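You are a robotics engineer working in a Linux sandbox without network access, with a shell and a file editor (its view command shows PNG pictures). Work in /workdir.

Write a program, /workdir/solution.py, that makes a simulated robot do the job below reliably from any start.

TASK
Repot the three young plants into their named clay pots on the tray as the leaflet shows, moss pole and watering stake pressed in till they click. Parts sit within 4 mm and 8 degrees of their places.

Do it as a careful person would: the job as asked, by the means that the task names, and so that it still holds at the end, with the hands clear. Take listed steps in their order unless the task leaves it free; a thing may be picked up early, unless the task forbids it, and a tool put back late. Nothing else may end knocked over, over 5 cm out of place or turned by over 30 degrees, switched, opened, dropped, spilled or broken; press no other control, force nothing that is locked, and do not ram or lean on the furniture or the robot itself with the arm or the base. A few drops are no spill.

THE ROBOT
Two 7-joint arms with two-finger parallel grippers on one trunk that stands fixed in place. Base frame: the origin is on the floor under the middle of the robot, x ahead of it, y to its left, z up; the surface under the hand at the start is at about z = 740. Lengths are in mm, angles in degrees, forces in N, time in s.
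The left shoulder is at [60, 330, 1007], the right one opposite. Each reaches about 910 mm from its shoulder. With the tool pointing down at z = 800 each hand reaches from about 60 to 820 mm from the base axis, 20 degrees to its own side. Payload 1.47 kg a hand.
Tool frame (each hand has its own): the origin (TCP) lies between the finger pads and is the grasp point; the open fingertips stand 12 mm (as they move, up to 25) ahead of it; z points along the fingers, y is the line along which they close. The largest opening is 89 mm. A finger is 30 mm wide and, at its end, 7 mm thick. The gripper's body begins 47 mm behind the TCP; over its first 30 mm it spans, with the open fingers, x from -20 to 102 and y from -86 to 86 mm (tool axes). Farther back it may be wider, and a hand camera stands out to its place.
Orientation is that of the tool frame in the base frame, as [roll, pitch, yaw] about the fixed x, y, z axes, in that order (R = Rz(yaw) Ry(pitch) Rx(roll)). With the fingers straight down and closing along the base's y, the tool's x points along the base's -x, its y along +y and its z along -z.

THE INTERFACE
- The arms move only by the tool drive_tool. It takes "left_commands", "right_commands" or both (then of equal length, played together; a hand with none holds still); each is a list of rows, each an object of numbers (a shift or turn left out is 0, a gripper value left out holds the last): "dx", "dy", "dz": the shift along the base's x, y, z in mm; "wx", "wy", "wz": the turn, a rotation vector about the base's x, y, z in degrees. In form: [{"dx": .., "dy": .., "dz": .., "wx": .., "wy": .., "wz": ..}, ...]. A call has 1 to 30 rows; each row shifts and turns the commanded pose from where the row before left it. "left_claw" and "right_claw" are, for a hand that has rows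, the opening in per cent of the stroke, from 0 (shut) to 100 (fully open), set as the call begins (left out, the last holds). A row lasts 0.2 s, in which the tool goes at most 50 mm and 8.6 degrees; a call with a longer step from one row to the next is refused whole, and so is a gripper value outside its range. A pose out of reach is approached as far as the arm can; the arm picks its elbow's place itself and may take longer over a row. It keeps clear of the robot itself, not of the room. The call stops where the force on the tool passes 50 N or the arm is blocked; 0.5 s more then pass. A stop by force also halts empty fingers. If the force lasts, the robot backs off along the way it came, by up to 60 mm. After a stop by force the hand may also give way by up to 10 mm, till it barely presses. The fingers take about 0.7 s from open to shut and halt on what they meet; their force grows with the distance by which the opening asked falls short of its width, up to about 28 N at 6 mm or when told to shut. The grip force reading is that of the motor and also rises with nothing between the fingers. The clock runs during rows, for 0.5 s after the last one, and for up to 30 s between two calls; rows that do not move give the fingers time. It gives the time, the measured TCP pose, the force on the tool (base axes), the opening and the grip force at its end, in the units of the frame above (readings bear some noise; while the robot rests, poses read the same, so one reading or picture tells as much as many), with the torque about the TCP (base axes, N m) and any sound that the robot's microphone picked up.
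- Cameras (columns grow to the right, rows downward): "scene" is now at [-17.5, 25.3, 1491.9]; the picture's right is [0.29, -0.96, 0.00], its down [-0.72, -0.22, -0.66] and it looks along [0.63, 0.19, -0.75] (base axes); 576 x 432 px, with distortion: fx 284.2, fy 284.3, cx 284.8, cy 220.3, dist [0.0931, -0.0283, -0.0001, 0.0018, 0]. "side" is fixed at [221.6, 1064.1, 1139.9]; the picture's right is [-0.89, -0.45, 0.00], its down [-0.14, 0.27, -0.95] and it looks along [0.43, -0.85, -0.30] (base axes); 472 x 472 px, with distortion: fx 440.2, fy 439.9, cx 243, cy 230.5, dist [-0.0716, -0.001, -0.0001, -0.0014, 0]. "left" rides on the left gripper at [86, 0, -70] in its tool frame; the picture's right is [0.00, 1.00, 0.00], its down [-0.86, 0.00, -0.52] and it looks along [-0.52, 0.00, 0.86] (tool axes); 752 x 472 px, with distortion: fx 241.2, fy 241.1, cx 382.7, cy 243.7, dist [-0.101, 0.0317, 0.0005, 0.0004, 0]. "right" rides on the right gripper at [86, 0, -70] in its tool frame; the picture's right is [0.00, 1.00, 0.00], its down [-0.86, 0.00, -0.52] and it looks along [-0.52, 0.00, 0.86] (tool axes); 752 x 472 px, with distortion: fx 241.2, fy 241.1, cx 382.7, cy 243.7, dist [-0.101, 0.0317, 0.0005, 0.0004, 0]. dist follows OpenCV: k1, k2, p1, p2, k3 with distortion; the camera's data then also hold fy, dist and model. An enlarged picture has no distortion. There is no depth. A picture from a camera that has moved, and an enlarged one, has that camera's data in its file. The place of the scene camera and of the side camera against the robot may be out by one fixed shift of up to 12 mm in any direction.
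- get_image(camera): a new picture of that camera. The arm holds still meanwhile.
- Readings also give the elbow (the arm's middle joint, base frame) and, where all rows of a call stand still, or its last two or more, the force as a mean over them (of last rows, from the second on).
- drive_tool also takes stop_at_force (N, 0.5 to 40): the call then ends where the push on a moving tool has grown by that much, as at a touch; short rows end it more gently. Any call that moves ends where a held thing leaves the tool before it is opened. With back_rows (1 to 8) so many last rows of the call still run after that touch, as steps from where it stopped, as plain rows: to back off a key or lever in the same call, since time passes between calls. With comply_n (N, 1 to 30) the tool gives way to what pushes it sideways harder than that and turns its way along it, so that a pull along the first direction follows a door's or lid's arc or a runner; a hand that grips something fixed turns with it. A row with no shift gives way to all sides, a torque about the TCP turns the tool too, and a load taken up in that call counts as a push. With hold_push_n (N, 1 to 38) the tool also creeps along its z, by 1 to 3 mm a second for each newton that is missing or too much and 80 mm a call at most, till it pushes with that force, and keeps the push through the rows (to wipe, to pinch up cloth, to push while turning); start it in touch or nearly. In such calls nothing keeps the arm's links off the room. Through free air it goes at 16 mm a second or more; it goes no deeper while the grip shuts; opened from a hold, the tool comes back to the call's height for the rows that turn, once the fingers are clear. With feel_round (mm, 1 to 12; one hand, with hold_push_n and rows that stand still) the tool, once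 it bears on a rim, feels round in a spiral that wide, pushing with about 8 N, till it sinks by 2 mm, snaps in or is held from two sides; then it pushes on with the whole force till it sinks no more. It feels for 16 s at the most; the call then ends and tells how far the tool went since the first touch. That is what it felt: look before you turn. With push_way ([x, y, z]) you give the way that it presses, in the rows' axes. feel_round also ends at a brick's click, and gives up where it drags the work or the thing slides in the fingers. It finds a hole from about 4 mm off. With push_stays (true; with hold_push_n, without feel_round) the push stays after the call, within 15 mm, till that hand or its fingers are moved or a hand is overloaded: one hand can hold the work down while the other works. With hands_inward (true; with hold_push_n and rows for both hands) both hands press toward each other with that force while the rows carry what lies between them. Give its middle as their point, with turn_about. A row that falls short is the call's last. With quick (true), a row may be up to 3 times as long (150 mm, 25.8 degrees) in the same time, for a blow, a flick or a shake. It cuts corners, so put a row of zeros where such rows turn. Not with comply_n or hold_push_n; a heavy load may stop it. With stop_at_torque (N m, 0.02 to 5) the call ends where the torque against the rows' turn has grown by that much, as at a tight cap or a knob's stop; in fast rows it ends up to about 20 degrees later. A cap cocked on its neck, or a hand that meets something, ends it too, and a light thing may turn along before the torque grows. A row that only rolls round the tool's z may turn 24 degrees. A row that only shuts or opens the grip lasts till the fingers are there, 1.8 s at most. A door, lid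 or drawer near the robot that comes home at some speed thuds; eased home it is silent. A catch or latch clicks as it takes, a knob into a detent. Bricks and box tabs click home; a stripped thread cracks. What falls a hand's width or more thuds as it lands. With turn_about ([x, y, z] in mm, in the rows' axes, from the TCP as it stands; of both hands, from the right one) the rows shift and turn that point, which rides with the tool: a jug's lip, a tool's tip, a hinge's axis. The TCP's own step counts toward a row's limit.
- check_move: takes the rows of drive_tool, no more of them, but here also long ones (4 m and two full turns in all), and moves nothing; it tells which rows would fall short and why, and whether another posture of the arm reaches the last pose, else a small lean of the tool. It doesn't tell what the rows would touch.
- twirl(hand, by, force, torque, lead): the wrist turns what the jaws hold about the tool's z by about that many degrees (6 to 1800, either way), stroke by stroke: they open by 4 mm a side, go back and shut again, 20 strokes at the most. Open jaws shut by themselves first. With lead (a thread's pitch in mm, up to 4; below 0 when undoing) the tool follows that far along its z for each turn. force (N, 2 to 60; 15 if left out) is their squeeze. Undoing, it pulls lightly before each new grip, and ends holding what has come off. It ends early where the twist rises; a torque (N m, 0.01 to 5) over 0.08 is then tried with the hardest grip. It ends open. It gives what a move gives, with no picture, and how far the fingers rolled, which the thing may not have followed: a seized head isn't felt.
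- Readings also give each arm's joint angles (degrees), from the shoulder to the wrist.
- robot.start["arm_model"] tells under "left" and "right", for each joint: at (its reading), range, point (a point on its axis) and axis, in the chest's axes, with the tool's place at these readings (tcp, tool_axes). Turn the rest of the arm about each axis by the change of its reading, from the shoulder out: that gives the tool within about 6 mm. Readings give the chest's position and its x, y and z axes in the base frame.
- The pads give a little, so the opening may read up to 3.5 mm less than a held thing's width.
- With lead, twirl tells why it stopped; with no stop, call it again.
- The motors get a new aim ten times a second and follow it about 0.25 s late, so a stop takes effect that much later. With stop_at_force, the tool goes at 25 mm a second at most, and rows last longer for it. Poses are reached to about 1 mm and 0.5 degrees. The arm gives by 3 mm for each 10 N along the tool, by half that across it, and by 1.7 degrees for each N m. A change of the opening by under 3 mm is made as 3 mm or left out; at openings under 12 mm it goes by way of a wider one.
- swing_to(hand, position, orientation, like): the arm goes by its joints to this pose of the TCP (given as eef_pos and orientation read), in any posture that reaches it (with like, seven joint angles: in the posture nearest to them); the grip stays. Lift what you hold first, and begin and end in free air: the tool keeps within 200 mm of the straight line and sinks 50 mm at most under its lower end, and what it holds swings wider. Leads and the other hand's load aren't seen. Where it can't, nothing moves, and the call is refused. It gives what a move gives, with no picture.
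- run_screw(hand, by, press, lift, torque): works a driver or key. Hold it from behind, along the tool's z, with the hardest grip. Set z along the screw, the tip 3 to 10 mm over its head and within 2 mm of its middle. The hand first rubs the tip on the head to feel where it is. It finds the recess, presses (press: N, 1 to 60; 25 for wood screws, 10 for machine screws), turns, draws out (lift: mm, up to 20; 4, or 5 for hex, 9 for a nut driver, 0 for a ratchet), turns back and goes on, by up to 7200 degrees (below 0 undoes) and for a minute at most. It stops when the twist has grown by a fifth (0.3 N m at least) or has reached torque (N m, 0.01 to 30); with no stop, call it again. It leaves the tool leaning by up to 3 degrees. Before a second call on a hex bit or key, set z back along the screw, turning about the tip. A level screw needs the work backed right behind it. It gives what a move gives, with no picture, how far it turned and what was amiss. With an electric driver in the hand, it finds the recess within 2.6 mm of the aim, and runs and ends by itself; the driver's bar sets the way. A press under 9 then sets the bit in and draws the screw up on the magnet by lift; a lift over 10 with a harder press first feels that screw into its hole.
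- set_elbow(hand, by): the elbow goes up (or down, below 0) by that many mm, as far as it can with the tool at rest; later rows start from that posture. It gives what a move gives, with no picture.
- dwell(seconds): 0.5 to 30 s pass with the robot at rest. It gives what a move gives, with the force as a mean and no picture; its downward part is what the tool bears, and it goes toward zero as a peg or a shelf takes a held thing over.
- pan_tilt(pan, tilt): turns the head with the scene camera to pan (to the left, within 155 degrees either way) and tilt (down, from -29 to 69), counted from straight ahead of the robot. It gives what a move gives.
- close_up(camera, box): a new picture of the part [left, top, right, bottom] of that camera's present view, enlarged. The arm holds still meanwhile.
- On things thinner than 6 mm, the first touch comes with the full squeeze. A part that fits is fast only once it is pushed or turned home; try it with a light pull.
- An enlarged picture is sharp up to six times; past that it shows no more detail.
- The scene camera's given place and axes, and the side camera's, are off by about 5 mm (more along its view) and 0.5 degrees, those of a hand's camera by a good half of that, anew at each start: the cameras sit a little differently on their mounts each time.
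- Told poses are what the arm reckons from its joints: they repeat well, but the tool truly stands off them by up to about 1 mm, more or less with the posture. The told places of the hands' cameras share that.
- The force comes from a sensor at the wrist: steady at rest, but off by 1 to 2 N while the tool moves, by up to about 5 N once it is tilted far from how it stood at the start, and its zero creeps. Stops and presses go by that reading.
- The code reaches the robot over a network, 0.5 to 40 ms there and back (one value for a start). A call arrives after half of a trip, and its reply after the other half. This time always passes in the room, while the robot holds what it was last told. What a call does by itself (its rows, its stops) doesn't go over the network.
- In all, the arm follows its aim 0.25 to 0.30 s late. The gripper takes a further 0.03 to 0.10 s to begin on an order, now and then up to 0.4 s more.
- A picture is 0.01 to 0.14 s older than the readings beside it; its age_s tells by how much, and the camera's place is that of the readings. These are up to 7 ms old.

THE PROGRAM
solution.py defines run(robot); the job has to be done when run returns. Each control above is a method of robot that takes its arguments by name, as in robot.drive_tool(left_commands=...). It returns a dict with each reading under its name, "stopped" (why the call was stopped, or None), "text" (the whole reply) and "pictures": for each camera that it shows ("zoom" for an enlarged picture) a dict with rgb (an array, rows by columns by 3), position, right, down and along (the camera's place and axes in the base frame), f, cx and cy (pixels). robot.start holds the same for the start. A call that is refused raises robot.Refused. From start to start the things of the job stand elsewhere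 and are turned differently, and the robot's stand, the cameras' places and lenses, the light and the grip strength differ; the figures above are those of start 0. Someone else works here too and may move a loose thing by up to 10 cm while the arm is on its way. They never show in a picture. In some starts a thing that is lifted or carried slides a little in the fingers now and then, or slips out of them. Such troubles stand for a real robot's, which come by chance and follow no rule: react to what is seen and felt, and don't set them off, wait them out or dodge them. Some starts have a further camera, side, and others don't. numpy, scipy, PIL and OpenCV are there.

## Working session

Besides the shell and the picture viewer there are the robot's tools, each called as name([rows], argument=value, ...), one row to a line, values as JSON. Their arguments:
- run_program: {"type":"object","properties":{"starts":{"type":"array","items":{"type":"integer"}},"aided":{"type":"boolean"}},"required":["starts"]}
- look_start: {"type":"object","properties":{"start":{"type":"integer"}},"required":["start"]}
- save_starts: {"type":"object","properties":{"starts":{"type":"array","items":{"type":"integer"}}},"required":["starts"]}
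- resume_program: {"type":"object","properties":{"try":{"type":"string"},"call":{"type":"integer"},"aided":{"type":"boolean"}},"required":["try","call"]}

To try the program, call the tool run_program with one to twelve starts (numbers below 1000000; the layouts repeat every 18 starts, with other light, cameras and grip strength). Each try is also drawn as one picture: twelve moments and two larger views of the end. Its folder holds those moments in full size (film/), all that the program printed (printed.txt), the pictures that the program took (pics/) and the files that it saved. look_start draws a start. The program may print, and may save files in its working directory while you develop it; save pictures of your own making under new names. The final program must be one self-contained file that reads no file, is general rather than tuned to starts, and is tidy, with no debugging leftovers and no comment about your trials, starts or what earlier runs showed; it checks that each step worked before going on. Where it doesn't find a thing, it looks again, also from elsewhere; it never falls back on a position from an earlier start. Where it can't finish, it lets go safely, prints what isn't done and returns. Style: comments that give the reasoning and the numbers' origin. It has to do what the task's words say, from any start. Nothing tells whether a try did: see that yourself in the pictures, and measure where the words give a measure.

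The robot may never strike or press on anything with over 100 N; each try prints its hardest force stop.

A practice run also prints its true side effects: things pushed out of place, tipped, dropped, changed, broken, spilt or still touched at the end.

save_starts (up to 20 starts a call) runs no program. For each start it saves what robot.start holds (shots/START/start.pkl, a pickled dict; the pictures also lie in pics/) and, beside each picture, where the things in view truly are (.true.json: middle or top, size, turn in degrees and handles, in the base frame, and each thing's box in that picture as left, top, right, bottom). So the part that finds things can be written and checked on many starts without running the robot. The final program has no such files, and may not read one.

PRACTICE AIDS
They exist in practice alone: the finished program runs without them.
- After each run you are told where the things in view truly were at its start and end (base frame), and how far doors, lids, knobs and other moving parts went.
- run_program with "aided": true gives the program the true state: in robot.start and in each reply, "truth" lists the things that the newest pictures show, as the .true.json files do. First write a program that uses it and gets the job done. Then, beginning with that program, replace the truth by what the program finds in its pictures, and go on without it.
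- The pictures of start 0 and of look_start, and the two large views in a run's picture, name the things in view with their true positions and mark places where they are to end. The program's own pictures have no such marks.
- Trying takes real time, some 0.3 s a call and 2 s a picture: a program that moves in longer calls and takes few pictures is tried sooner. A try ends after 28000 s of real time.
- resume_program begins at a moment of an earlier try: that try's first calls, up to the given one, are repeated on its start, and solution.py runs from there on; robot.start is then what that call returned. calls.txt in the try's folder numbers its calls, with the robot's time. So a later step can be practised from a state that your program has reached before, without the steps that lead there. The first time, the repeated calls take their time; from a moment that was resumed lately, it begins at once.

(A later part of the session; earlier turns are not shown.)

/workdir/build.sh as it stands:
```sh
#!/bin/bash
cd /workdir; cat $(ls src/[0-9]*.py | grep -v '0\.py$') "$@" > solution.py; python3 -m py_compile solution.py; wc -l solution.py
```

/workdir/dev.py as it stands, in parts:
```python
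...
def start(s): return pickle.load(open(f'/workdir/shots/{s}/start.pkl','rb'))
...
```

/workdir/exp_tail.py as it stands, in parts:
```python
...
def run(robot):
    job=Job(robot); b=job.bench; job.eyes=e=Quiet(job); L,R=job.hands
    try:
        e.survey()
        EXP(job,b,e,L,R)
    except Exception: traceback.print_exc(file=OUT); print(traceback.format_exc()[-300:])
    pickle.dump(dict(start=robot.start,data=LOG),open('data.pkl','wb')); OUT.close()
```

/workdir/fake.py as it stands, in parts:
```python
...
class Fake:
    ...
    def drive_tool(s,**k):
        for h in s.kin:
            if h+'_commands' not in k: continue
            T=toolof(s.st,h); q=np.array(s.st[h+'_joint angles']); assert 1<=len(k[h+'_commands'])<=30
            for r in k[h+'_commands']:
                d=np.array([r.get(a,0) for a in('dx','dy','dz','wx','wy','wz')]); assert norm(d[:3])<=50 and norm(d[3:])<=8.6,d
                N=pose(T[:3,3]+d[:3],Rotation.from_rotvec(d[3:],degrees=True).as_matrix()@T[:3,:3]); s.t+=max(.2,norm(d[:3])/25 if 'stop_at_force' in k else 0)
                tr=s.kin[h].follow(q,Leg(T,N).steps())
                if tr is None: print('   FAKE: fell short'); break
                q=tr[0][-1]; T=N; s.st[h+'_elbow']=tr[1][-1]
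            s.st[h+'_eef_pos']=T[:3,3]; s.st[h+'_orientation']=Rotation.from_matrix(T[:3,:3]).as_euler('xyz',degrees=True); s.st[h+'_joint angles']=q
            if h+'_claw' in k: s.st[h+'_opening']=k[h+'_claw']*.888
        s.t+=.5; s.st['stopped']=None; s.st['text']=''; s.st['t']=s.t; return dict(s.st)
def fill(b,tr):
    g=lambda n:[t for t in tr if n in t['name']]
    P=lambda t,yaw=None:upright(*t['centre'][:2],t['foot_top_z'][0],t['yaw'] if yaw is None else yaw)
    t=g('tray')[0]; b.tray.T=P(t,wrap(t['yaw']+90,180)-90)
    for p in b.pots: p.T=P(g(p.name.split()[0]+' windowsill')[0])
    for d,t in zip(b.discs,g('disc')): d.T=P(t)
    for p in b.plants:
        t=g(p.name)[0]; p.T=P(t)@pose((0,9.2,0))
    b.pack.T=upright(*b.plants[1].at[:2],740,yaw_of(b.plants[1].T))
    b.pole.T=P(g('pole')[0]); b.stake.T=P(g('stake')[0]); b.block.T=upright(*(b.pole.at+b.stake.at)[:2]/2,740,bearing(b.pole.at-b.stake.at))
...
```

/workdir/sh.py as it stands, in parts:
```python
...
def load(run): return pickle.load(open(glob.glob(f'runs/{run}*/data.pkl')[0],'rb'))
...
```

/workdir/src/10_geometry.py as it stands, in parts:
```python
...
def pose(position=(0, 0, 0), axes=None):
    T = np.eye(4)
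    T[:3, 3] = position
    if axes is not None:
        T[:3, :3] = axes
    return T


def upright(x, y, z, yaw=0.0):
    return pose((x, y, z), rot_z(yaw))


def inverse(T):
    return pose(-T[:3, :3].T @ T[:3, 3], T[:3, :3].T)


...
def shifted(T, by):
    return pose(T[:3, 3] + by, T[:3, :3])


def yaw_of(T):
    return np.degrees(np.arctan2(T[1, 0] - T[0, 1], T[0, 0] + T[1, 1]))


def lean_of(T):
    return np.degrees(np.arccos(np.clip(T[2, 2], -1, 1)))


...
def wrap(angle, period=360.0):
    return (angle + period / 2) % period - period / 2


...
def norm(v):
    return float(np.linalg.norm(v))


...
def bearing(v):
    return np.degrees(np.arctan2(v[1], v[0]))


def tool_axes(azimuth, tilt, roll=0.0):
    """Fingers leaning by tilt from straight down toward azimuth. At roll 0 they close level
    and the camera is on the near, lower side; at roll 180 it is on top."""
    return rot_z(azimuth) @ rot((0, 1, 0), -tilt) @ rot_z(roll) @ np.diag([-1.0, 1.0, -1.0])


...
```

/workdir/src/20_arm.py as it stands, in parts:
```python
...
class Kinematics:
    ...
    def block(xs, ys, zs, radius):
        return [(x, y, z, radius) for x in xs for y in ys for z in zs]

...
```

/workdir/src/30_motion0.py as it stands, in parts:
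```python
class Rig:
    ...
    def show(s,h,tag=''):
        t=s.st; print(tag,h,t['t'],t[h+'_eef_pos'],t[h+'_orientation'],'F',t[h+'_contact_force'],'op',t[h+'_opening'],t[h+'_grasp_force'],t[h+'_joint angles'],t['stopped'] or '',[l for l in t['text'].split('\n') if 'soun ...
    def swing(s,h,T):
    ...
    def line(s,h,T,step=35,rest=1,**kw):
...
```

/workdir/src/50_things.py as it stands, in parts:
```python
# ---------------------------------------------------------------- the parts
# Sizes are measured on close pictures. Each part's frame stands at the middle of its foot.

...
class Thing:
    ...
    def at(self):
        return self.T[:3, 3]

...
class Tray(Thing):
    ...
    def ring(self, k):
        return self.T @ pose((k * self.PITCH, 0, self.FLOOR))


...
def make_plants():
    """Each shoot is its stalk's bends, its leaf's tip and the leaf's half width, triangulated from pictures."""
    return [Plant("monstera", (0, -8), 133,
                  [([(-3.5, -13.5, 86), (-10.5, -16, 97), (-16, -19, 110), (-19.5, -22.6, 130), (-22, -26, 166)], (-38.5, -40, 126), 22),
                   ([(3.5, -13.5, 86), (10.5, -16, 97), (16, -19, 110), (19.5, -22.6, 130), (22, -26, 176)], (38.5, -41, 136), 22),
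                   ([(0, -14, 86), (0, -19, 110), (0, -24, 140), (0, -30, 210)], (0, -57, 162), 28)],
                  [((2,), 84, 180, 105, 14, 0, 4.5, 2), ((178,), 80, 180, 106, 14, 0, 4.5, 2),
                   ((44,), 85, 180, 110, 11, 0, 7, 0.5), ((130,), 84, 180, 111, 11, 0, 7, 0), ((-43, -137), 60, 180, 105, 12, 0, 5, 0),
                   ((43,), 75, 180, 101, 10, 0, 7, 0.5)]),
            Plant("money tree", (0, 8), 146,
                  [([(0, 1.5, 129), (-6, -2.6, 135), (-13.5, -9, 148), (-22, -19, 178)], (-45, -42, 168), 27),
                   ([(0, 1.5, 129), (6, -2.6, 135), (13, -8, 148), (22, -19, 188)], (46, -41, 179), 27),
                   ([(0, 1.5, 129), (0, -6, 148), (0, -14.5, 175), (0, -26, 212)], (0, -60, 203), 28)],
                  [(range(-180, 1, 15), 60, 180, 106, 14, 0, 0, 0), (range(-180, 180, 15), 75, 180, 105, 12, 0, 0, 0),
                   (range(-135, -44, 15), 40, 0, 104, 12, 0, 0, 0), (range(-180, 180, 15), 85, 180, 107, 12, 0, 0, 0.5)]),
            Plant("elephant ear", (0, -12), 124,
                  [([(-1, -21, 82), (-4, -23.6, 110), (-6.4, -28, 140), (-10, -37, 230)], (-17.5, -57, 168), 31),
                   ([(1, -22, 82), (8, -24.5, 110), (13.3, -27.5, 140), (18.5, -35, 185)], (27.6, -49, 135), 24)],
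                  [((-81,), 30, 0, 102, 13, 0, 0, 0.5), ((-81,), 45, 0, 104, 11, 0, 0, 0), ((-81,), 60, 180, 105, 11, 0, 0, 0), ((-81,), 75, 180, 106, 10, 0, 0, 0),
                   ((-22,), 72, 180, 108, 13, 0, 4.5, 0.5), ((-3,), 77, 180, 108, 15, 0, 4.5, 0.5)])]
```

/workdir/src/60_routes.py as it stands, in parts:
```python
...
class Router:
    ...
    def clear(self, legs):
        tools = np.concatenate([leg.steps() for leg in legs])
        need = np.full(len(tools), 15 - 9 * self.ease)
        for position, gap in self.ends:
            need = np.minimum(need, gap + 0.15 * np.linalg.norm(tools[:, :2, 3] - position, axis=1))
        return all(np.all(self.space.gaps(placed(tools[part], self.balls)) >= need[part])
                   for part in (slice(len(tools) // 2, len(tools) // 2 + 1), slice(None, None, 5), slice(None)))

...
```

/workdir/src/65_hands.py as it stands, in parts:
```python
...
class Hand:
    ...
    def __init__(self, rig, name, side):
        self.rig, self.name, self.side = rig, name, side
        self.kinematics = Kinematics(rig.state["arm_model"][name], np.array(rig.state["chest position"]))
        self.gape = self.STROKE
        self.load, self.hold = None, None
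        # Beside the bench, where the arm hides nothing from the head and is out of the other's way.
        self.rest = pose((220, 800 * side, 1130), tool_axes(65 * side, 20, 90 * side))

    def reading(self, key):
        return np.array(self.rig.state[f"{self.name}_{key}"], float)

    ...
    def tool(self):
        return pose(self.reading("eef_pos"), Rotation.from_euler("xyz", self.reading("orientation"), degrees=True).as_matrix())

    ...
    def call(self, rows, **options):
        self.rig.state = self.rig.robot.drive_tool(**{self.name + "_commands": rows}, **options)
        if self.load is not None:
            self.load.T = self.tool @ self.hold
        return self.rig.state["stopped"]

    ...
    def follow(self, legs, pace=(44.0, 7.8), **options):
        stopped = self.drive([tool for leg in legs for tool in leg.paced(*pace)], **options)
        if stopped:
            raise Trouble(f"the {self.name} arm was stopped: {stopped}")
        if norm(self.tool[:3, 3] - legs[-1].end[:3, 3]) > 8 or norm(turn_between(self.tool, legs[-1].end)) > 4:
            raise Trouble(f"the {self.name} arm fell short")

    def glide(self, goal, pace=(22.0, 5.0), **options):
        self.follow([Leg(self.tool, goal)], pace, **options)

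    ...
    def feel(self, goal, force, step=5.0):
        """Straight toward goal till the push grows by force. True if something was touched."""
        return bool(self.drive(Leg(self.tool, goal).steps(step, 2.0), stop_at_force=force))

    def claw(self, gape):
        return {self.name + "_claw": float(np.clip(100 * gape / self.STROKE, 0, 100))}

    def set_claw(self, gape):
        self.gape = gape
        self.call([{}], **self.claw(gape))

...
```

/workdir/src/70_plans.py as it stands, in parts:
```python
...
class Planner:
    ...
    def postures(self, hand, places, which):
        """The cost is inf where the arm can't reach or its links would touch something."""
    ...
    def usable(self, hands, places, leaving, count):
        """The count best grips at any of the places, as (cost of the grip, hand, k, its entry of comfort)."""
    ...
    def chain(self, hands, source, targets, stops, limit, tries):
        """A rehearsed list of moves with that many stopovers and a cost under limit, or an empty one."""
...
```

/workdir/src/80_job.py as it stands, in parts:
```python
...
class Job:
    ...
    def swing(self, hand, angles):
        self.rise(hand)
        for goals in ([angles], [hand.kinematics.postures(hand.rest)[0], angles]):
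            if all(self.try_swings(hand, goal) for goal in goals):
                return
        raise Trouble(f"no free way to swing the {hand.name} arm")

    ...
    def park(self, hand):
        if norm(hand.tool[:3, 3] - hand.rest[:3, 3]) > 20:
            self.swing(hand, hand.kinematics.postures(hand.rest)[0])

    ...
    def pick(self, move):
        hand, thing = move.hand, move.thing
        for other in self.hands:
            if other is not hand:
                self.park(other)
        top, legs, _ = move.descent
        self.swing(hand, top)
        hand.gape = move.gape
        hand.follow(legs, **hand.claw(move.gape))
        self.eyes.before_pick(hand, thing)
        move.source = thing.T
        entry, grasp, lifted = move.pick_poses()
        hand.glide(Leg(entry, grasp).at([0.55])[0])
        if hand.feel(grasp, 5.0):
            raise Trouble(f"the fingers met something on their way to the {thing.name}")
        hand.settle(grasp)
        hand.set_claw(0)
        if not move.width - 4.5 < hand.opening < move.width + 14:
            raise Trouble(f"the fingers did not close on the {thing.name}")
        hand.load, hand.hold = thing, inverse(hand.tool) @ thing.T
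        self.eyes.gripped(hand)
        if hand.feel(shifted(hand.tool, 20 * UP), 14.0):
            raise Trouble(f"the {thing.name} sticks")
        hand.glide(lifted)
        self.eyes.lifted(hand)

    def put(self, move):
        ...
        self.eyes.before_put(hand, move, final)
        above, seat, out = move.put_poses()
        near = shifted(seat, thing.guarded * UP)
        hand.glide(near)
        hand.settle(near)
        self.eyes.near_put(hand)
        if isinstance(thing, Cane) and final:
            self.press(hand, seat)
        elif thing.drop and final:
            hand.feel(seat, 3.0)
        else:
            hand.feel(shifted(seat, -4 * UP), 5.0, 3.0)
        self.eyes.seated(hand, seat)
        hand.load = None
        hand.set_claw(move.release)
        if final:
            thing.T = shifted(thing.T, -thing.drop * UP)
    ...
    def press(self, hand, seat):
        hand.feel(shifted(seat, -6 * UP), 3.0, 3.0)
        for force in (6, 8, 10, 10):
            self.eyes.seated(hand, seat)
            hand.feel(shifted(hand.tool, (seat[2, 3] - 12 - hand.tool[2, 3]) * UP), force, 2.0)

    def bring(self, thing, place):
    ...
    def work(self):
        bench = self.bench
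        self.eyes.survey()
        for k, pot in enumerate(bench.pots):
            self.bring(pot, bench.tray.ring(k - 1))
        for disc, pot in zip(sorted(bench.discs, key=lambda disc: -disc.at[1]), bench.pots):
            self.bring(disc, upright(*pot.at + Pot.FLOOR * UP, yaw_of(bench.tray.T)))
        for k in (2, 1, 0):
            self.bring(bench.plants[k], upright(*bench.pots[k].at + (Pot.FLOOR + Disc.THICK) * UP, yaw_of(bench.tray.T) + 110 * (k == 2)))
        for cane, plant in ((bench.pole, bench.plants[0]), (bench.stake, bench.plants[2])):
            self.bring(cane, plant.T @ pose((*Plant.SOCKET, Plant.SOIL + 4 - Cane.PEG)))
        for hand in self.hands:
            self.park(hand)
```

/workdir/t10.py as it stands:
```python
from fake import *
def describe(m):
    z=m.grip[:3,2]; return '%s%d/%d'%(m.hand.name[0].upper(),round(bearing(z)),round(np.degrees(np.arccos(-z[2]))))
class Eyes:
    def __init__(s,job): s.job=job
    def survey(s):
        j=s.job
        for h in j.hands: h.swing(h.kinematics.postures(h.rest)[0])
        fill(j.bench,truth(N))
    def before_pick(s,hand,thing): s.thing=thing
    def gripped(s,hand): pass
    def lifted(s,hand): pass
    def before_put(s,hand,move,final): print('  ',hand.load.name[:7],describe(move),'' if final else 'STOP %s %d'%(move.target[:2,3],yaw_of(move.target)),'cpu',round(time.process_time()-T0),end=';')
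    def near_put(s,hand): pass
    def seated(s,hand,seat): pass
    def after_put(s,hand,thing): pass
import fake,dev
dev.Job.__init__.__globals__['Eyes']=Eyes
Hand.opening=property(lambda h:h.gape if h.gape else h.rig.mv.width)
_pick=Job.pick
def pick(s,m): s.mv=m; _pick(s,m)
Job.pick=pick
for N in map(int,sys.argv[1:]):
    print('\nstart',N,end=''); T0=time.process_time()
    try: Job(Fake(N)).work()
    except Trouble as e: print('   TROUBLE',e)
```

View /workdir/b.png

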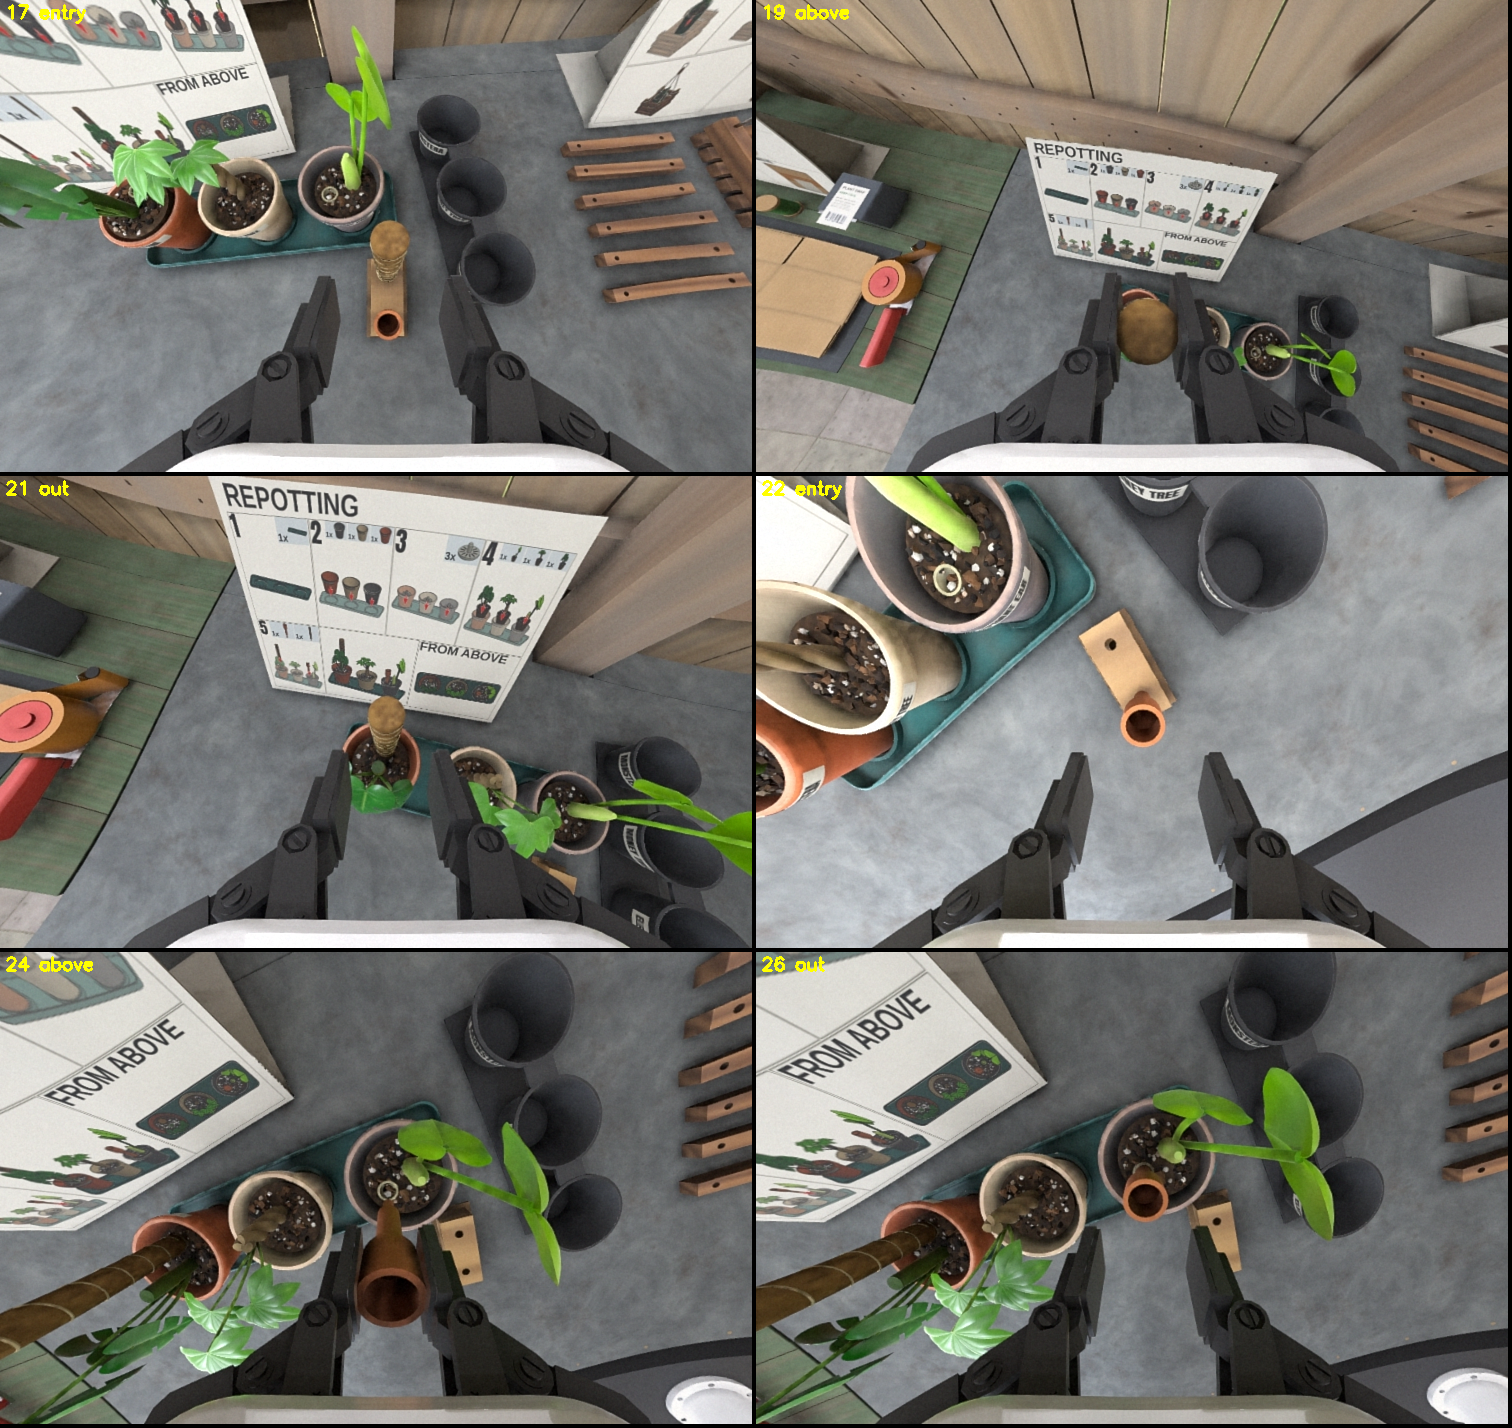

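View /workdir/a.png

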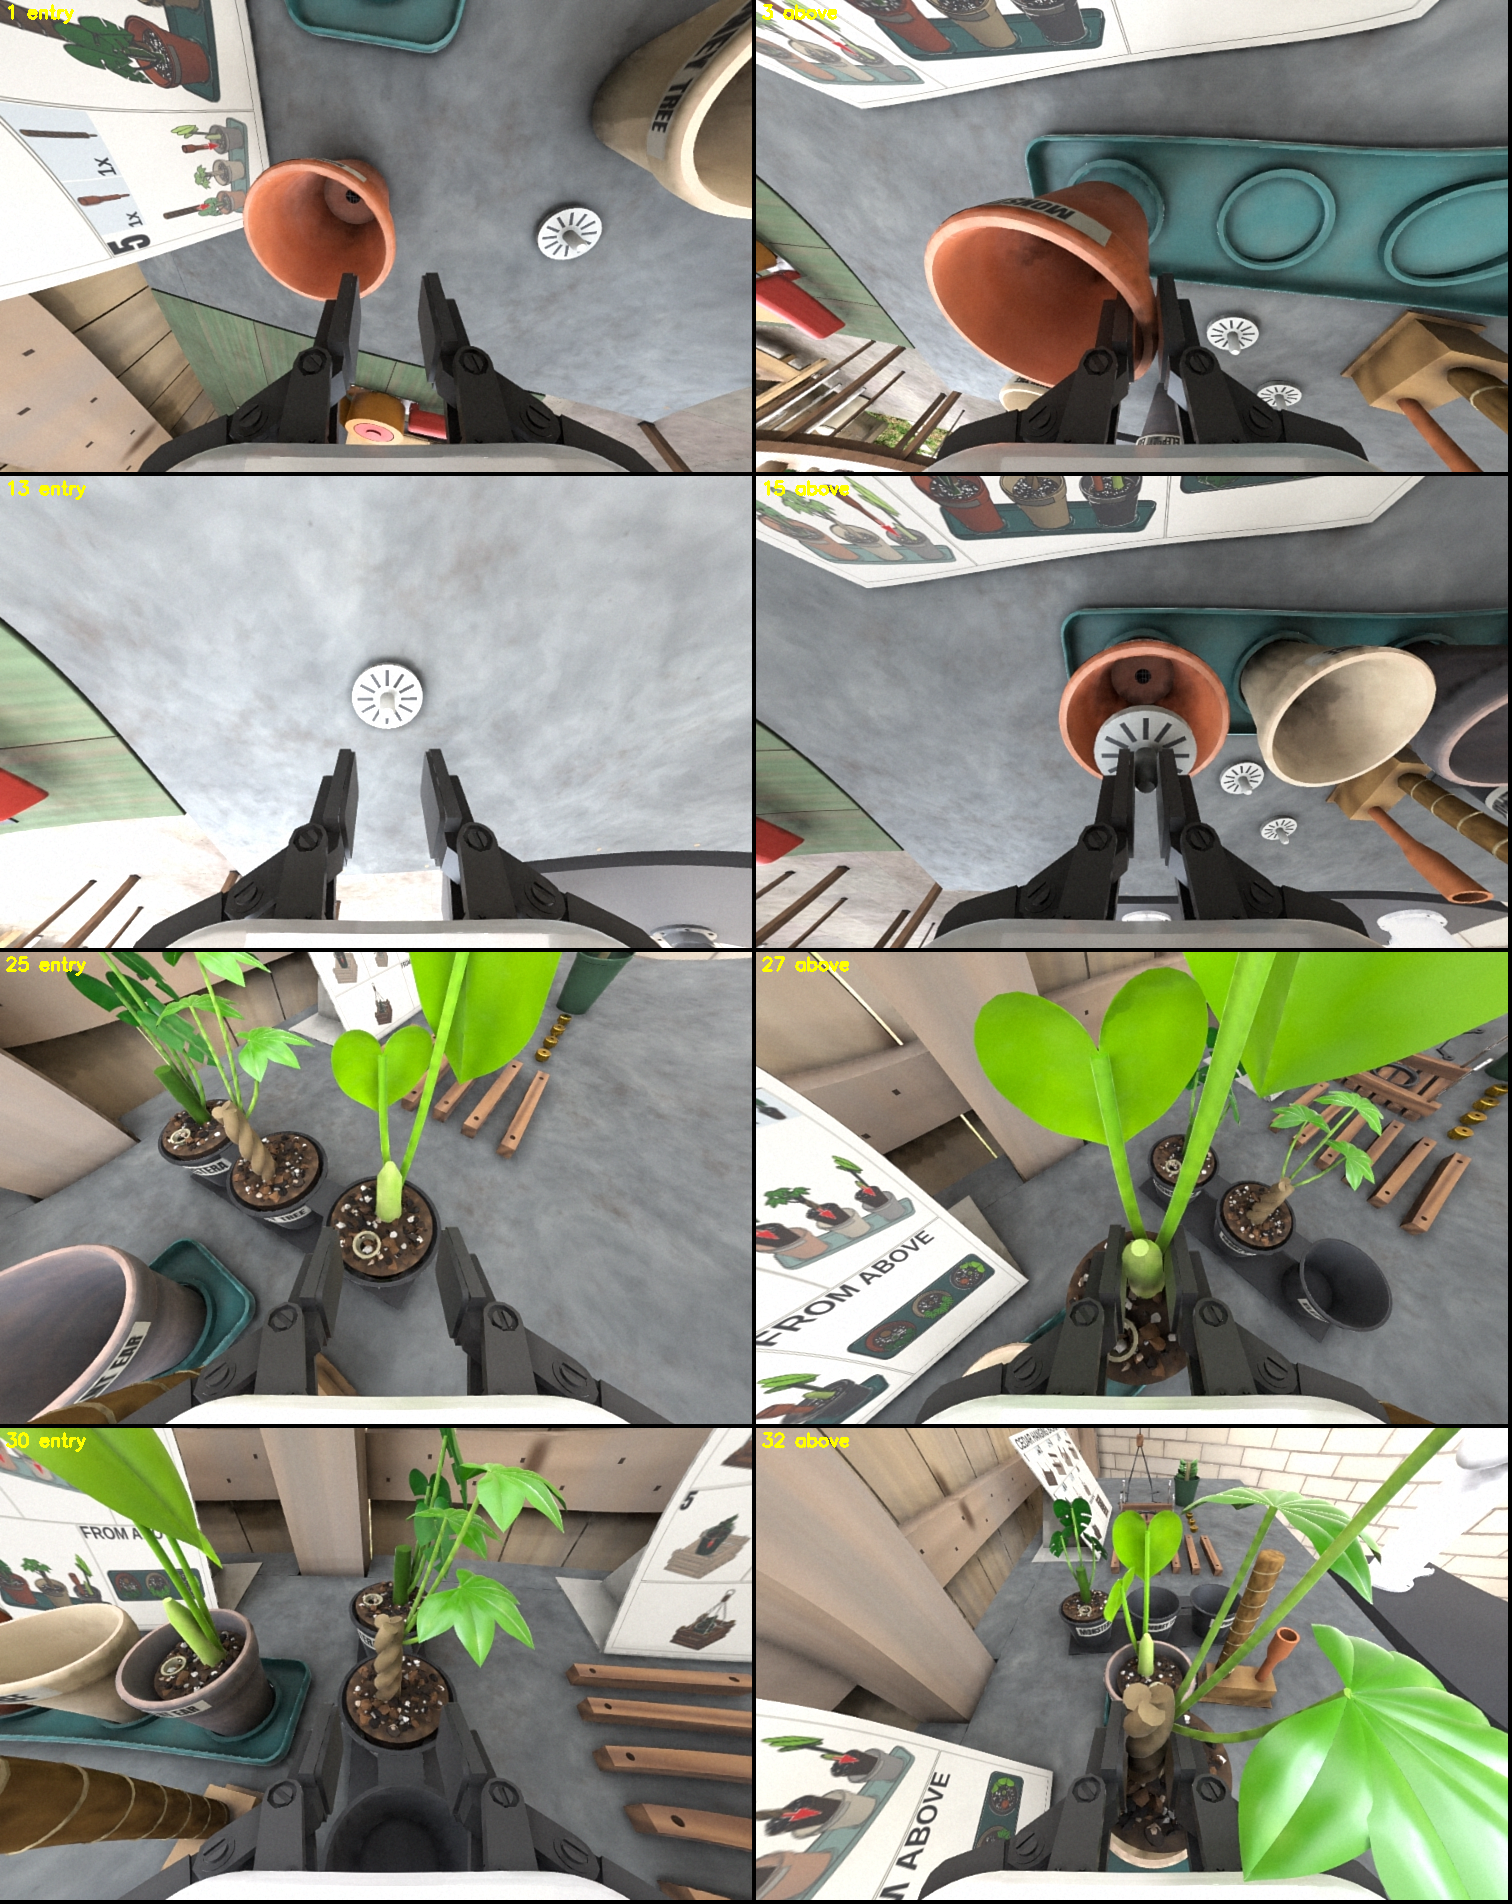

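```bash
cd /workdir; python3 - <<'E'
import re
def sub(f,a,b):
    s=open(f).read(); assert a in s,(f,a); open(f,'w').write(s.replace(a,b))
sub('src/50_things.py','((-43, -137), 60','((-43,), 60')
sub('src/65_hands.py','''        if self.load is not None:
            self.load.T = self.tool @ self.hold
        return''','''        self.heard += [line for line in self.rig.state["text"].splitlines() if line.startswith("heard")]
        if self.load is not None:
            self.load.T = self.tool @ self.hold
        return''')
sub('src/65_hands.py','self.load, self.hold = None, None','self.load, self.hold, self.heard = None, None, []')
sub('src/80_job.py','''        for force in (6, 8, 10, 10):
            self.eyes.seated(hand, seat)
            hand.feel(shifted(hand.tool, (seat[2, 3] - 12 - hand.tool[2, 3]) * UP), force, 2.0)
''','''        hand.heard.clear()
        for force in (10, 13, 16, 19, 22, 26):
            self.eyes.seated(hand, seat)
            hand.feel(shifted(hand.tool, -20 * UP), force, 1.5)
            if hand.heard:
                break

    def thread(self, hand, seat):
        for aside in [np.zeros(3), *ring(4.0, 0, 6), *ring(7.5, 0, 10)]:
            hand.glide(shifted(seat, aside + 29 * UP))
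            hand.feel(shifted(seat, aside + 16 * UP), 3.0, 3.0)
            self.eyes.seated(hand, seat)
            if hand.tool[2, 3] < seat[2, 3] + 18:
                break
        hand.feel(shifted(seat, -4 * UP), 5.0, 3.0)

    def set_aside(self):
        bench = self.bench
        hands = [(hand, 0) for hand in self.hands]
        for disc in bench.discs:
            now = [pot.T for pot in bench.pots]
            for k, pot in enumerate(bench.pots):
                pot.T = bench.tray.ring(k - 1)
            hemmed_in = not Planner(bench, disc).usable(hands, [disc.T], False, 1)
            for pot, T in zip(bench.pots, now):
                pot.T = T
            if hemmed_in:
                planner = Planner(bench, disc)
                for move in planner.chain(hands, disc.T, [T for T in planner.spots if T[0, 3] < 600], 0, np.inf, 20):
                    move.final = False
                    self.pick(move)
                    self.put(move)
''')
sub('src/80_job.py','''        elif thing.drop and final:''','''        elif isinstance(thing, Plant) and final:
            self.thread(hand, seat)
        elif thing.drop and final:''')
sub('src/80_job.py','''        for k, pot in enumerate(bench.pots):
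            self.bring(pot''','''        self.set_aside()
        for k, pot in enumerate(bench.pots):
            self.bring(pot''')
sub('src/80_job.py','''        hand.follow(legs, **hand.claw(move.gape))
''','''        self.eyes.on_top(hand, thing)
        hand.follow(legs, **hand.claw(move.gape))
''')
sub('src/80_job.py','''        for hand in self.hands:
            self.park(hand)
''','''        for hand in self.hands:
            self.park(hand)
        self.eyes.survey()
''')
sub('src/80_job.py','''        for cane, plant in (''','''        self.eyes.sockets()
        for cane, plant in (''')
E
cat > truth_tail.py <<'E'

import pickle, time, traceback
def fill(b,tr):
    g=lambda n:[t for t in tr if n in t['name']]
    P=lambda t,yaw=None:upright(*t['centre'][:2],t['foot_top_z'][0],t['yaw'] if yaw is None else yaw)
    t=g('tray')[0]; b.tray.T=P(t,wrap(t['yaw']+90,180)-90)
    for p in b.pots: p.T=P(g(p.name.split()[0]+' windowsill')[0])
    for d,p in zip(b.discs,b.pots): d.T=p.T@pose((0,0,5))
    for d,t in zip(b.discs,g('disc')): d.T=P(t)
    for p in b.plants: p.T=P(g(p.name)[0])@pose((0,9.2,0))
    b.pack.T=P(g('pack')[0],wrap(g('pack')[0]['yaw']+90,180)) if g('pack') else b.pack.T if b.pack.T is not None else upright(*b.plants[1].at[:2],740,yaw_of(b.plants[1].T))
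    b.pole.T=P(g('pole')[0]); b.stake.T=P(g('stake')[0]); b.block.T=upright(*(b.pole.at+b.stake.at)[:2]/2,740,bearing(b.pole.at-b.stake.at))
LOG=[]; CALLS=[]; OUT=open('log.txt','w')
def say(*a): print(*a,file=OUT,flush=True)
class Spy:
    def __init__(s,r): s.r=r; s.start=r.start; s.Refused=r.Refused; s.truth=r.start.get('truth')
    def __getattr__(s,n):
        def f(**k):
            r=getattr(s.r,n)(**k); s.truth=r.get('truth')
            CALLS.append(dict(name=n,args={a:b for a,b in k.items() if 'commands' not in a},hand=[a[0] for a in k if 'commands' in a],**{a:b for a,b in r.items() if a not in('pictures',)}))
            h=[l for l in r['text'].split('\n') if l.startswith('heard')]
            if h: say('  HEARD',h,len(CALLS))
            return r
        return f
class Eyes:
    def __init__(s,job): s.job=job
    def shot(s,tag,cam,thing=None,box=None):
        j=s.job; r=j.robot.get_image(camera=cam) if box is None else j.robot.close_up(camera=cam,box=box)
        LOG.append(dict(tag=tag,cam=cam,call=len(CALLS),thing=thing and j.bench.things.index(thing),pic=list(r['pictures'].values())[0],truth=r.get('truth'),state={k:v for k,v in j.state.items() if k not in('pictures','truth')},belief=[t.T for t in j.bench.things],load=[(h.load and j.bench.things.index(h.load),h.hold,h.gape) for h in j.hands]))
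        return r['truth']
    def true_pose(s,tr,thing):
        c=[t for t in tr if all(w in t['name'] for w in thing.name.split())]
        if not c: say('   not in truth'); return None
        t=min(c,key=lambda t:norm(np.array(t['centre'][:2])-thing.at[:2]))
        T=upright(*t['centre'][:2],t['foot_top_z'][0],t['yaw'])@pose((0,9.2*isinstance(thing,Plant),0))
        say('   truth',t['centre'],'yaw',t['yaw'],'tilt',t['tilt'],'diff',(T[:3,3]-thing.at).round(1),round(wrap(t['yaw']-yaw_of(thing.T))))
        return T
    def read(s,hand,tag):
        st=s.job.state; say(tag,hand.name,'call',len(CALLS),'t',st['t'],hand.tool[:3,3].round(1),'F',hand.reading('contact_force'),'op',hand.opening,(st['stopped'] or '')[:18])
    def overhead(s,hand,x,y,tag):
        j=s.job; T=pose((x,y,1150),tool_axes(0,31,180))
        j.swing(hand,hand.kinematics.postures(T)[0]) ; hand.set_claw(88.8); return s.shot(tag,hand.name)
    def survey(s):
        j=s.job; tr=s.shot('scene','scene')
        if j.state['t']<1:
            for h in j.hands: h.glide(shifted(h.tool,(-20,0,1132-h.tool[2,3])),(40,7))
        for h in j.hands: j.park(h)
        j.state=j.robot.pan_tilt(pan=12,tilt=48)
        s.shot('scene','scene'); s.shot('sceneL','scene',None,[110,130,330,295]); s.shot('sceneR','scene',None,[260,130,480,295])
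        L,R=j.hands; tr=[]
        s.overhead(L,540,450,'over'); s.overhead(L,560,130,'over'); 
        if j.state['t']<60: s.shot('leaflet','left',None,[226,0,526,188])
        j.park(L); fill(j.bench,s.overhead(R,640,-100,'over'))
    def sockets(s):
        j=s.job; L,R=j.hands; j.park(R); x,y,_=j.bench.tray.at
        s.overhead(L,x-60,y+60,'socket'); s.overhead(L,x-60,y-60,'socket')
    def on_top(s,hand,thing):
        s.read(hand,'--- top '+thing.name); s.true_pose(s.shot('top',hand.name,thing),thing)
    def before_pick(s,hand,thing):
        s.read(hand,'entry'); T=s.true_pose(s.shot('entry',hand.name,thing),thing)
        if T is not None and norm(T[:3,3]-thing.at)>12: raise Moved()
        if T is not None and norm(T[:3,3]-thing.at)>1.5: thing.T=upright(*T[:3,3],yaw_of(thing.T))
    def gripped(s,hand):
        g=inverse(hand.hold); s.read(hand,'gripped az %d tilt %d camup %d'%(bearing(g[:3,2]),180-lean_of(g),g[2,0]>0)); s.true_pose(s.shot('gripped',hand.name,hand.load),hand.load)
    def lifted(s,hand): s.read(hand,'lifted'); s.true_pose(s.shot('lifted',hand.name,hand.load),hand.load)
    def before_put(s,hand,move,final):
        s.read(hand,'above'); s.true_pose(s.shot('above',hand.name,hand.load),hand.load)
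    def near_put(s,hand):
        if isinstance(hand.load,(Plant,Cane)): s.read(hand,'near'); s.true_pose(s.shot('near',hand.name,hand.load),hand.load); s.shot('near','scene',hand.load,[190,110,390,260])
    def seated(s,hand,seat): s.read(hand,'seated %s'%(hand.tool[:3,3]-seat[:3,3]).round(1))
    def after_put(s,hand,thing):
        s.read(hand,'out'); T=s.true_pose(s.shot('out',hand.name,thing),thing)
        if T is not None: thing.T=T
class Moved(Exception): pass
_bring=Job.bring
def bring(job,thing,place):
    try: _bring(job,thing,place)
    except Moved:
        say('MOVED'); 
        if thing in job.bench.discs:
            keep=[d.T for d in job.bench.discs]; c=min([t for t in job.robot.truth if 'disc' in t['name']],key=lambda t:norm(np.array(t['centre'][:2])-thing.at[:2])); thing.T=upright(*c['centre'][:2],740,c['yaw'])
        else:
            keep=[d.T for d in job.bench.discs]; fill(job.bench,job.robot.truth)
            for d,T in zip(job.bench.discs,keep): d.T=T
        _bring(job,thing,place)
Job.bring=bring
def run(robot):
    job=Job(Spy(robot))
    try: job.work()
    except Exception: traceback.print_exc(file=OUT); print(traceback.format_exc()[-300:])
    pickle.dump(dict(start=robot.start,data=LOG,calls=CALLS),open('data.pkl','wb')); OUT.close()
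E
./build.sh truth_tail.py
sed -i 's/    def near_put(s,hand): pass/    def near_put(s,hand): pass\n    def on_top(s,h,t): pass\n    def sockets(s): pass/' t10.py
sed -i "s/s.st\['text'\]=''/s.st['text']='heard: snap'/" fake.py
sed -i "s/        fill(j.bench,truth(N))/        if j.bench.tray.T is None: fill(j.bench,truth(N))/" t10.py
(python3 t10.py 0 1 2 3 4 5 6 7 8 > o1 2>&1 &) ; timeout 570 python3 t10.py 9 10 11 12 13 14 15 16 17 > o2 2>&1; cat o1 o2 | sed -E 's/(terraco|cream p|slate p|drain d|moss po|waterin) [LR][-0-9\/]+  cpu [0-9]+;//g' | tr -s ' '
```

```text
1468 solution.py

start 0 elephan L-81/30 cpu 16; money t L0/75 STOP [ 490. -180.] -59 cpu 21; money t L0/60 cpu 23; monster R45/85 STOP [560. 240.] 59 cpu 46; monster L-40/60 STOP [420. 310.] 180 cpu 47; monster L45/85 cpu 47; 
start 1 elephan L-81/60 cpu 17; money t R-90/40 STOP [ 420. -180.] -80 cpu 22; money t L0/75 cpu 23; monster R-40/60 STOP [ 420. -250.] -80 cpu 27; monster L2/84 cpu 28; 
start 2 elephan L-81/30 cpu 15; money t L-15/75 STOP [560. 170.] -40 cpu 22; money t L0/60 cpu 23; monster R45/85 STOP [ 420. -110.] 100 cpu 43; monster R177/80 STOP [490. 170.] -160 cpu 44; monster L45/85 cpu 45; 
start 3 elephan L-21/72 STOP [560. 30.] 20 cpu 18; elephan L-81/30 cpu 19; money t R0/75 STOP [560. 30.] -40 cpu 28; money t L0/60 cpu 29; monster R45/85 STOP [560. 380.] 20 cpu 36; monster L45/85 cpu 37; 
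start 4 elephan L-81/60 cpu 18; money t L-90/40 STOP [560. 100.] -40 cpu 23; money t L0/60 cpu 24; monster R45/85 STOP [490. 380.] 40 cpu 57; monster L45/85 STOP [630. 590.] 0 cpu 58; monster L45/85 cpu 59; 
start 5 elephan L-81/30 cpu 17; money t L-15/60 STOP [ 490. -180.] -59 cpu 21; money t L0/60 cpu 22; monster R45/75 STOP [490. 30.] -40 cpu 47; monster R45/85 STOP [ 490. -180.] -120 cpu 47; monster L45/85 cpu 49; 
start 6 TROUBLE no grip found for the drain disc

start 7 elephan L-81/30 cpu 18; money t R-60/40 STOP [ 490. -180.] -120 cpu 23; money t L105/85 cpu 25; monster R45/75 STOP [490. 310.] 40 cpu 57; monster L45/75 STOP [630. 380.] -19 cpu 57; monster L45/85 cpu 58; 
start 8 elephan L-21/72 STOP [ 490. -180.] -19 cpu 16; elephan L-81/30 cpu 17; money t L0/60 cpu 19; monster R45/75 STOP [560. 100.] -40 cpu 26; monster L45/85 cpu 28; 
start 9 elephan L-81/30 cpu 18; money t L-30/60 STOP [490. 30.] -59 cpu 23; money t L0/60 cpu 24; monster R45/75 STOP [560. 100.] -40 cpu 29; monster L45/85 cpu 31; 
start 10 elephan L-21/72 STOP [ 560. -180.] -19 cpu 18; elephan L-81/30 cpu 19; money t L0/75 STOP [ 560. -180.] -59 cpu 24; money t L0/60 cpu 26; monster R45/85 STOP [ 420. -110.] 100 cpu 40; monster R177/80 STOP [560. 240.] -160 cpu 41; monster R177/80 STOP [560. 240.] -160 cpu 42; monster R177/80 STOP [560. 240.] -160 cpu 44; monster R177/80 STOP [560. 240.] -160 cpu 45; monster R177/80 STOP [560. 240.] -160 cpu 47; monster R177/80 STOP [560. 240.] -160 cpu 49; monster R177/80 STOP [560. 240.] -160 cpu 51; monster R177/80 STOP [560. 240.] -160 cpu 52; monster R177/80 STOP [560. 240.] -160 cpu 54; monster R177/80 STOP [560. 240.] -160 cpu 56; monster R177/80 STOP [560. 240.] -160 cpu 57; monster R177/80 STOP [560. 240.] -160 cpu 59; monster R177/80 STOP [560. 240.]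 -160 cpu 61; monster R177/80 STOP [560. 240.] -160 cpu 63; monster R177/80 STOP [560. 240.] -160 cpu 64; monster R177/80 STOP [560. 240.] -160 cpu 66; monster R177/80 STOP [560. 240.] -160 cpu 68; monster R177/80 STOP [560. 240.] -160 cpu 69; monster R177/80 STOP [560. 240.] -160 cpu 71; monster R177/80 STOP [560. 240.] -160 cpu 73; monster R177/80 STOP [560. 240.] -160 cpu 75; monster R177/80 STOP [560. 240.] -160 cpu 77; monster R177/80 STOP [560. 240.] -160 cpu 78; monster R177/80 STOP [560. 240.] -160 cpu 80; monster R177/80 STOP [560. 240.] -160 cpu 82; monster R177/80 STOP [560. 240.] -160 cpu 83; monster R177/80 STOP [560. 240.] -160 cpu 85; monster R177/80 STOP [560. 240.] -160 cpu 86; monster R177/80 STOP [560. 240.] -160 cpu 88; monster R177/80 STOP [560. 240.] -160 cpu 90; monster R177/80 STOP [560. 240.] -160 cpu 92; monster R177/80 STOP [560. 240.] -160 cpu 93; monster R177/80 STOP [560. 240.] -160 cpu 95; monster R177/80 STOP [560. 240.] -160 cpu 97; monster R177/80 STOP [560. 240.] -160 cpu 98; monster R177/80 STOP [560. 240.] -160 cpu 100; monster R177/80 STOP [560. 240.] -160 cpu 102; monster R177/80 STOP [560. 240.] -160 cpu 104; monster R177/80 STOP [560. 240.] -160 cpu 105; monster R177/80 STOP [560. 240.] -160 cpu 107; monster R177/80 STOP [560. 240.] -160 cpu 108; monster R177/80 STOP [560. 240.] -160 cpu 110; monster R177/80 STOP [560. 240.] -160 cpu 112; monster R177/80 STOP [560. 240.] -160 cpu 113; monster R177/80 STOP [560. 240.] -160 cpu 115; monster R177/80 STOP [560. 240.] -160 cpu 117; monster R177/80 STOP [560. 240.] -160 cpu 118; monster R177/80 STOP [560. 240.] -160 cpu 120; monster R177/80 STOP [560. 240.] -160 cpu 122; monster R177/80 STOP [560. 240.] -160 cpu 123; monster R177/80 STOP [560. 240.] -160 cpu 125; monster R177/80 STOP [560.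 240.] -160 cpu 127; monster R177/80 STOP [560. 240.] -160 cpu 128; monster R177/80 STOP [560. 240.] -160 cpu 130; monster R177/80 STOP [560. 240.] -160 cpu 131; monster R177/80 STOP [560. 240.] -160 cpu 133; monster R177/80 STOP [560. 240.] -160 cpu 134; monster R177/80 STOP [560. 240.] -160 cpu 136; monster R177/80 STOP [560. 240.] -160 cpu 138; monster R177/80 STOP [560. 240.] -160 cpu 139; monster R177/80 STOP [560. 240.] -160 cpu 141; monster R177/80 STOP [560. 240.] -160 cpu 143; monster R177/80 STOP [560. 240.] -160 cpu 144; monster R177/80 STOP [560. 240.] -160 cpu 146; monster R177/80 STOP [560. 240.] -160 cpu 147; monster R177/80 STOP [560. 240.] -160 cpu 149; monster R177/80 STOP [560. 240.] -160 cpu 151; monster R177/80 STOP [560. 240.] -160 cpu 152; monster R177/80 STOP [560. 240.] -160 cpu 154; monster R177/80 STOP [560. 240.] -160 cpu 156; monster R177/80 STOP [560. 240.] -160 cpu 157; monster R177/80 STOP [560. 240.] -160 cpu 159; monster R177/80 STOP [560. 240.] -160 cpu 160; monster R177/80 STOP [560. 240.] -160 cpu 162; monster R177/80 STOP [560. 240.] -160 cpu 163; monster R177/80 STOP [560. 240.] -160 cpu 165; monster R177/80 STOP [560. 240.] -160 cpu 166; monster R177/80 STOP [560. 240.] -160 cpu 168; monster R177/80 STOP [560. 240.] -160 cpu 170; monster R177/80 STOP [560. 240.] -160 cpu 171; monster R177/80 STOP [560. 240.] -160 cpu 173; monster R177/80 STOP [560. 240.] -160 cpu 174; monster R177/80 STOP [560. 240.] -160 cpu 176; monster R177/80 STOP [560. 240.] -160 cpu 178; monster R177/80 STOP [560. 240.] -160 cpu 180; monster R177/80 STOP [560. 240.] -160 cpu 182; monster R177/80 STOP [560. 240.] -160 cpu 183; monster R177/80 STOP [560. 240.] -160 cpu 185; monster R177/80 STOP [560. 240.] -160 cpu 187; monster R177/80 STOP [560. 240.] -160 cpu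 188; monster R177/80 STOP [560. 240.] -160 cpu 190; monster R177/80 STOP [560. 240.] -160 cpu 191; monster R177/80 STOP [560. 240.] -160 cpu 193; monster R177/80 STOP [560. 240.] -160 cpu 195; monster R177/80 STOP [560. 240.] -160 cpu 196; monster R177/80 STOP [560. 240.] -160 cpu 198; monster R177/80 STOP [560. 240.] -160 cpu 199; monster R177/80 STOP [560. 240.] -160 cpu 201; monster R177/80 STOP [560. 240.] -160 cpu 202; monster R177/80 STOP [560. 240.] -160 cpu 204; monster R177/80 STOP [560. 240.] -160 cpu 206; monster R177/80 STOP [560. 240.] -160 cpu 207; monster R177/80 STOP [560. 240.] -160 cpu 209; monster R177/80 STOP [560. 240.] -160 cpu 211; monster R177/80 STOP [560. 240.] -160 cpu 212; monster R177/80 STOP [560. 240.] -160 cpu 214; monster R177/80 STOP [560. 240.] -160 cpu 216; monster R177/80 STOP [560. 240.] -160 cpu 217; monster R177/80 STOP [560. 240.] -160 cpu 219; monster R177/80 STOP [560. 240.] -160 cpu 221; monster R177/80 STOP [560. 240.] -160 cpu 222; monster R177/80 STOP [560. 240.] -160 cpu 224; monster R177/80 STOP [560. 240.] -160 cpu 226; monster R177/80 STOP [560. 240.] -160 cpu 227; monster R177/80 STOP [560. 240.] -160 cpu 229; monster R177/80 STOP [560. 240.] -160 cpu 231; monster R177/80 STOP [560. 240.] -160 cpu 233; monster R177/80 STOP [560. 240.] -160 cpu 234; monster R177/80 STOP [560. 240.] -160 cpu 236; monster R177/80 STOP [560. 240.] -160 cpu 238; monster R177/80 STOP [560. 240.] -160 cpu 239; monster R177/80 STOP [560. 240.] -160 cpu 241; monster R177/80 STOP [560. 240.] -160 cpu 242; monster R177/80 STOP [560. 240.] -160 cpu 244; monster R177/80 STOP [560. 240.] -160 cpu 246; monster R177/80 STOP [560. 240.] -160 cpu 247; monster R177/80 STOP [560. 240.] -160 cpu 249; monster R177/80 STOP [560. 240.] -160 cpu 250; monster R177/80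 STOP [560. 240.] -160 cpu 252; monster R177/80 STOP [560. 240.] -160 cpu 254; monster R177/80 STOP [560. 240.] -160 cpu 255; monster R177/80 STOP [560. 240.] -160 cpu 257; monster R177/80 STOP [560. 240.] -160 cpu 259; monster R177/80 STOP [560. 240.] -160 cpu 260; monster R177/80 STOP [560. 240.] -160 cpu 262; monster R177/80 STOP [560. 240.] -160 cpu 263; monster R177/80 STOP [560. 240.] -160 cpu 265; monster R177/80 STOP [560. 240.] -160 cpu 267; monster R177/80 STOP [560. 240.] -160 cpu 268; monster R177/80 STOP [560. 240.] -160 cpu 270; monster R177/80 STOP [560. 240.] -160 cpu 271; monster R177/80 STOP [560. 240.] -160 cpu 273; monster R177/80 STOP [560. 240.] -160 cpu 274; monster R177/80 STOP [560. 240.] -160 cpu 276; monster R177/80 STOP [560. 240.] -160 cpu 278; monster R177/80 STOP [560. 240.] -160 cpu 279; monster R177/80 STOP [560. 240.] -160 cpu 281; monster R177/80 STOP [560. 240.] -160 cpu 282; monster R177/80 STOP [560. 240.] -160 cpu 284; monster R177/80 STOP [560. 240.] -160 cpu 285; monster R177/80 STOP [560. 240.] -160 cpu 287; monster R177/80 STOP [560. 240.] -160 cpu 288; monster R177/80 STOP [560. 240.] -160
```

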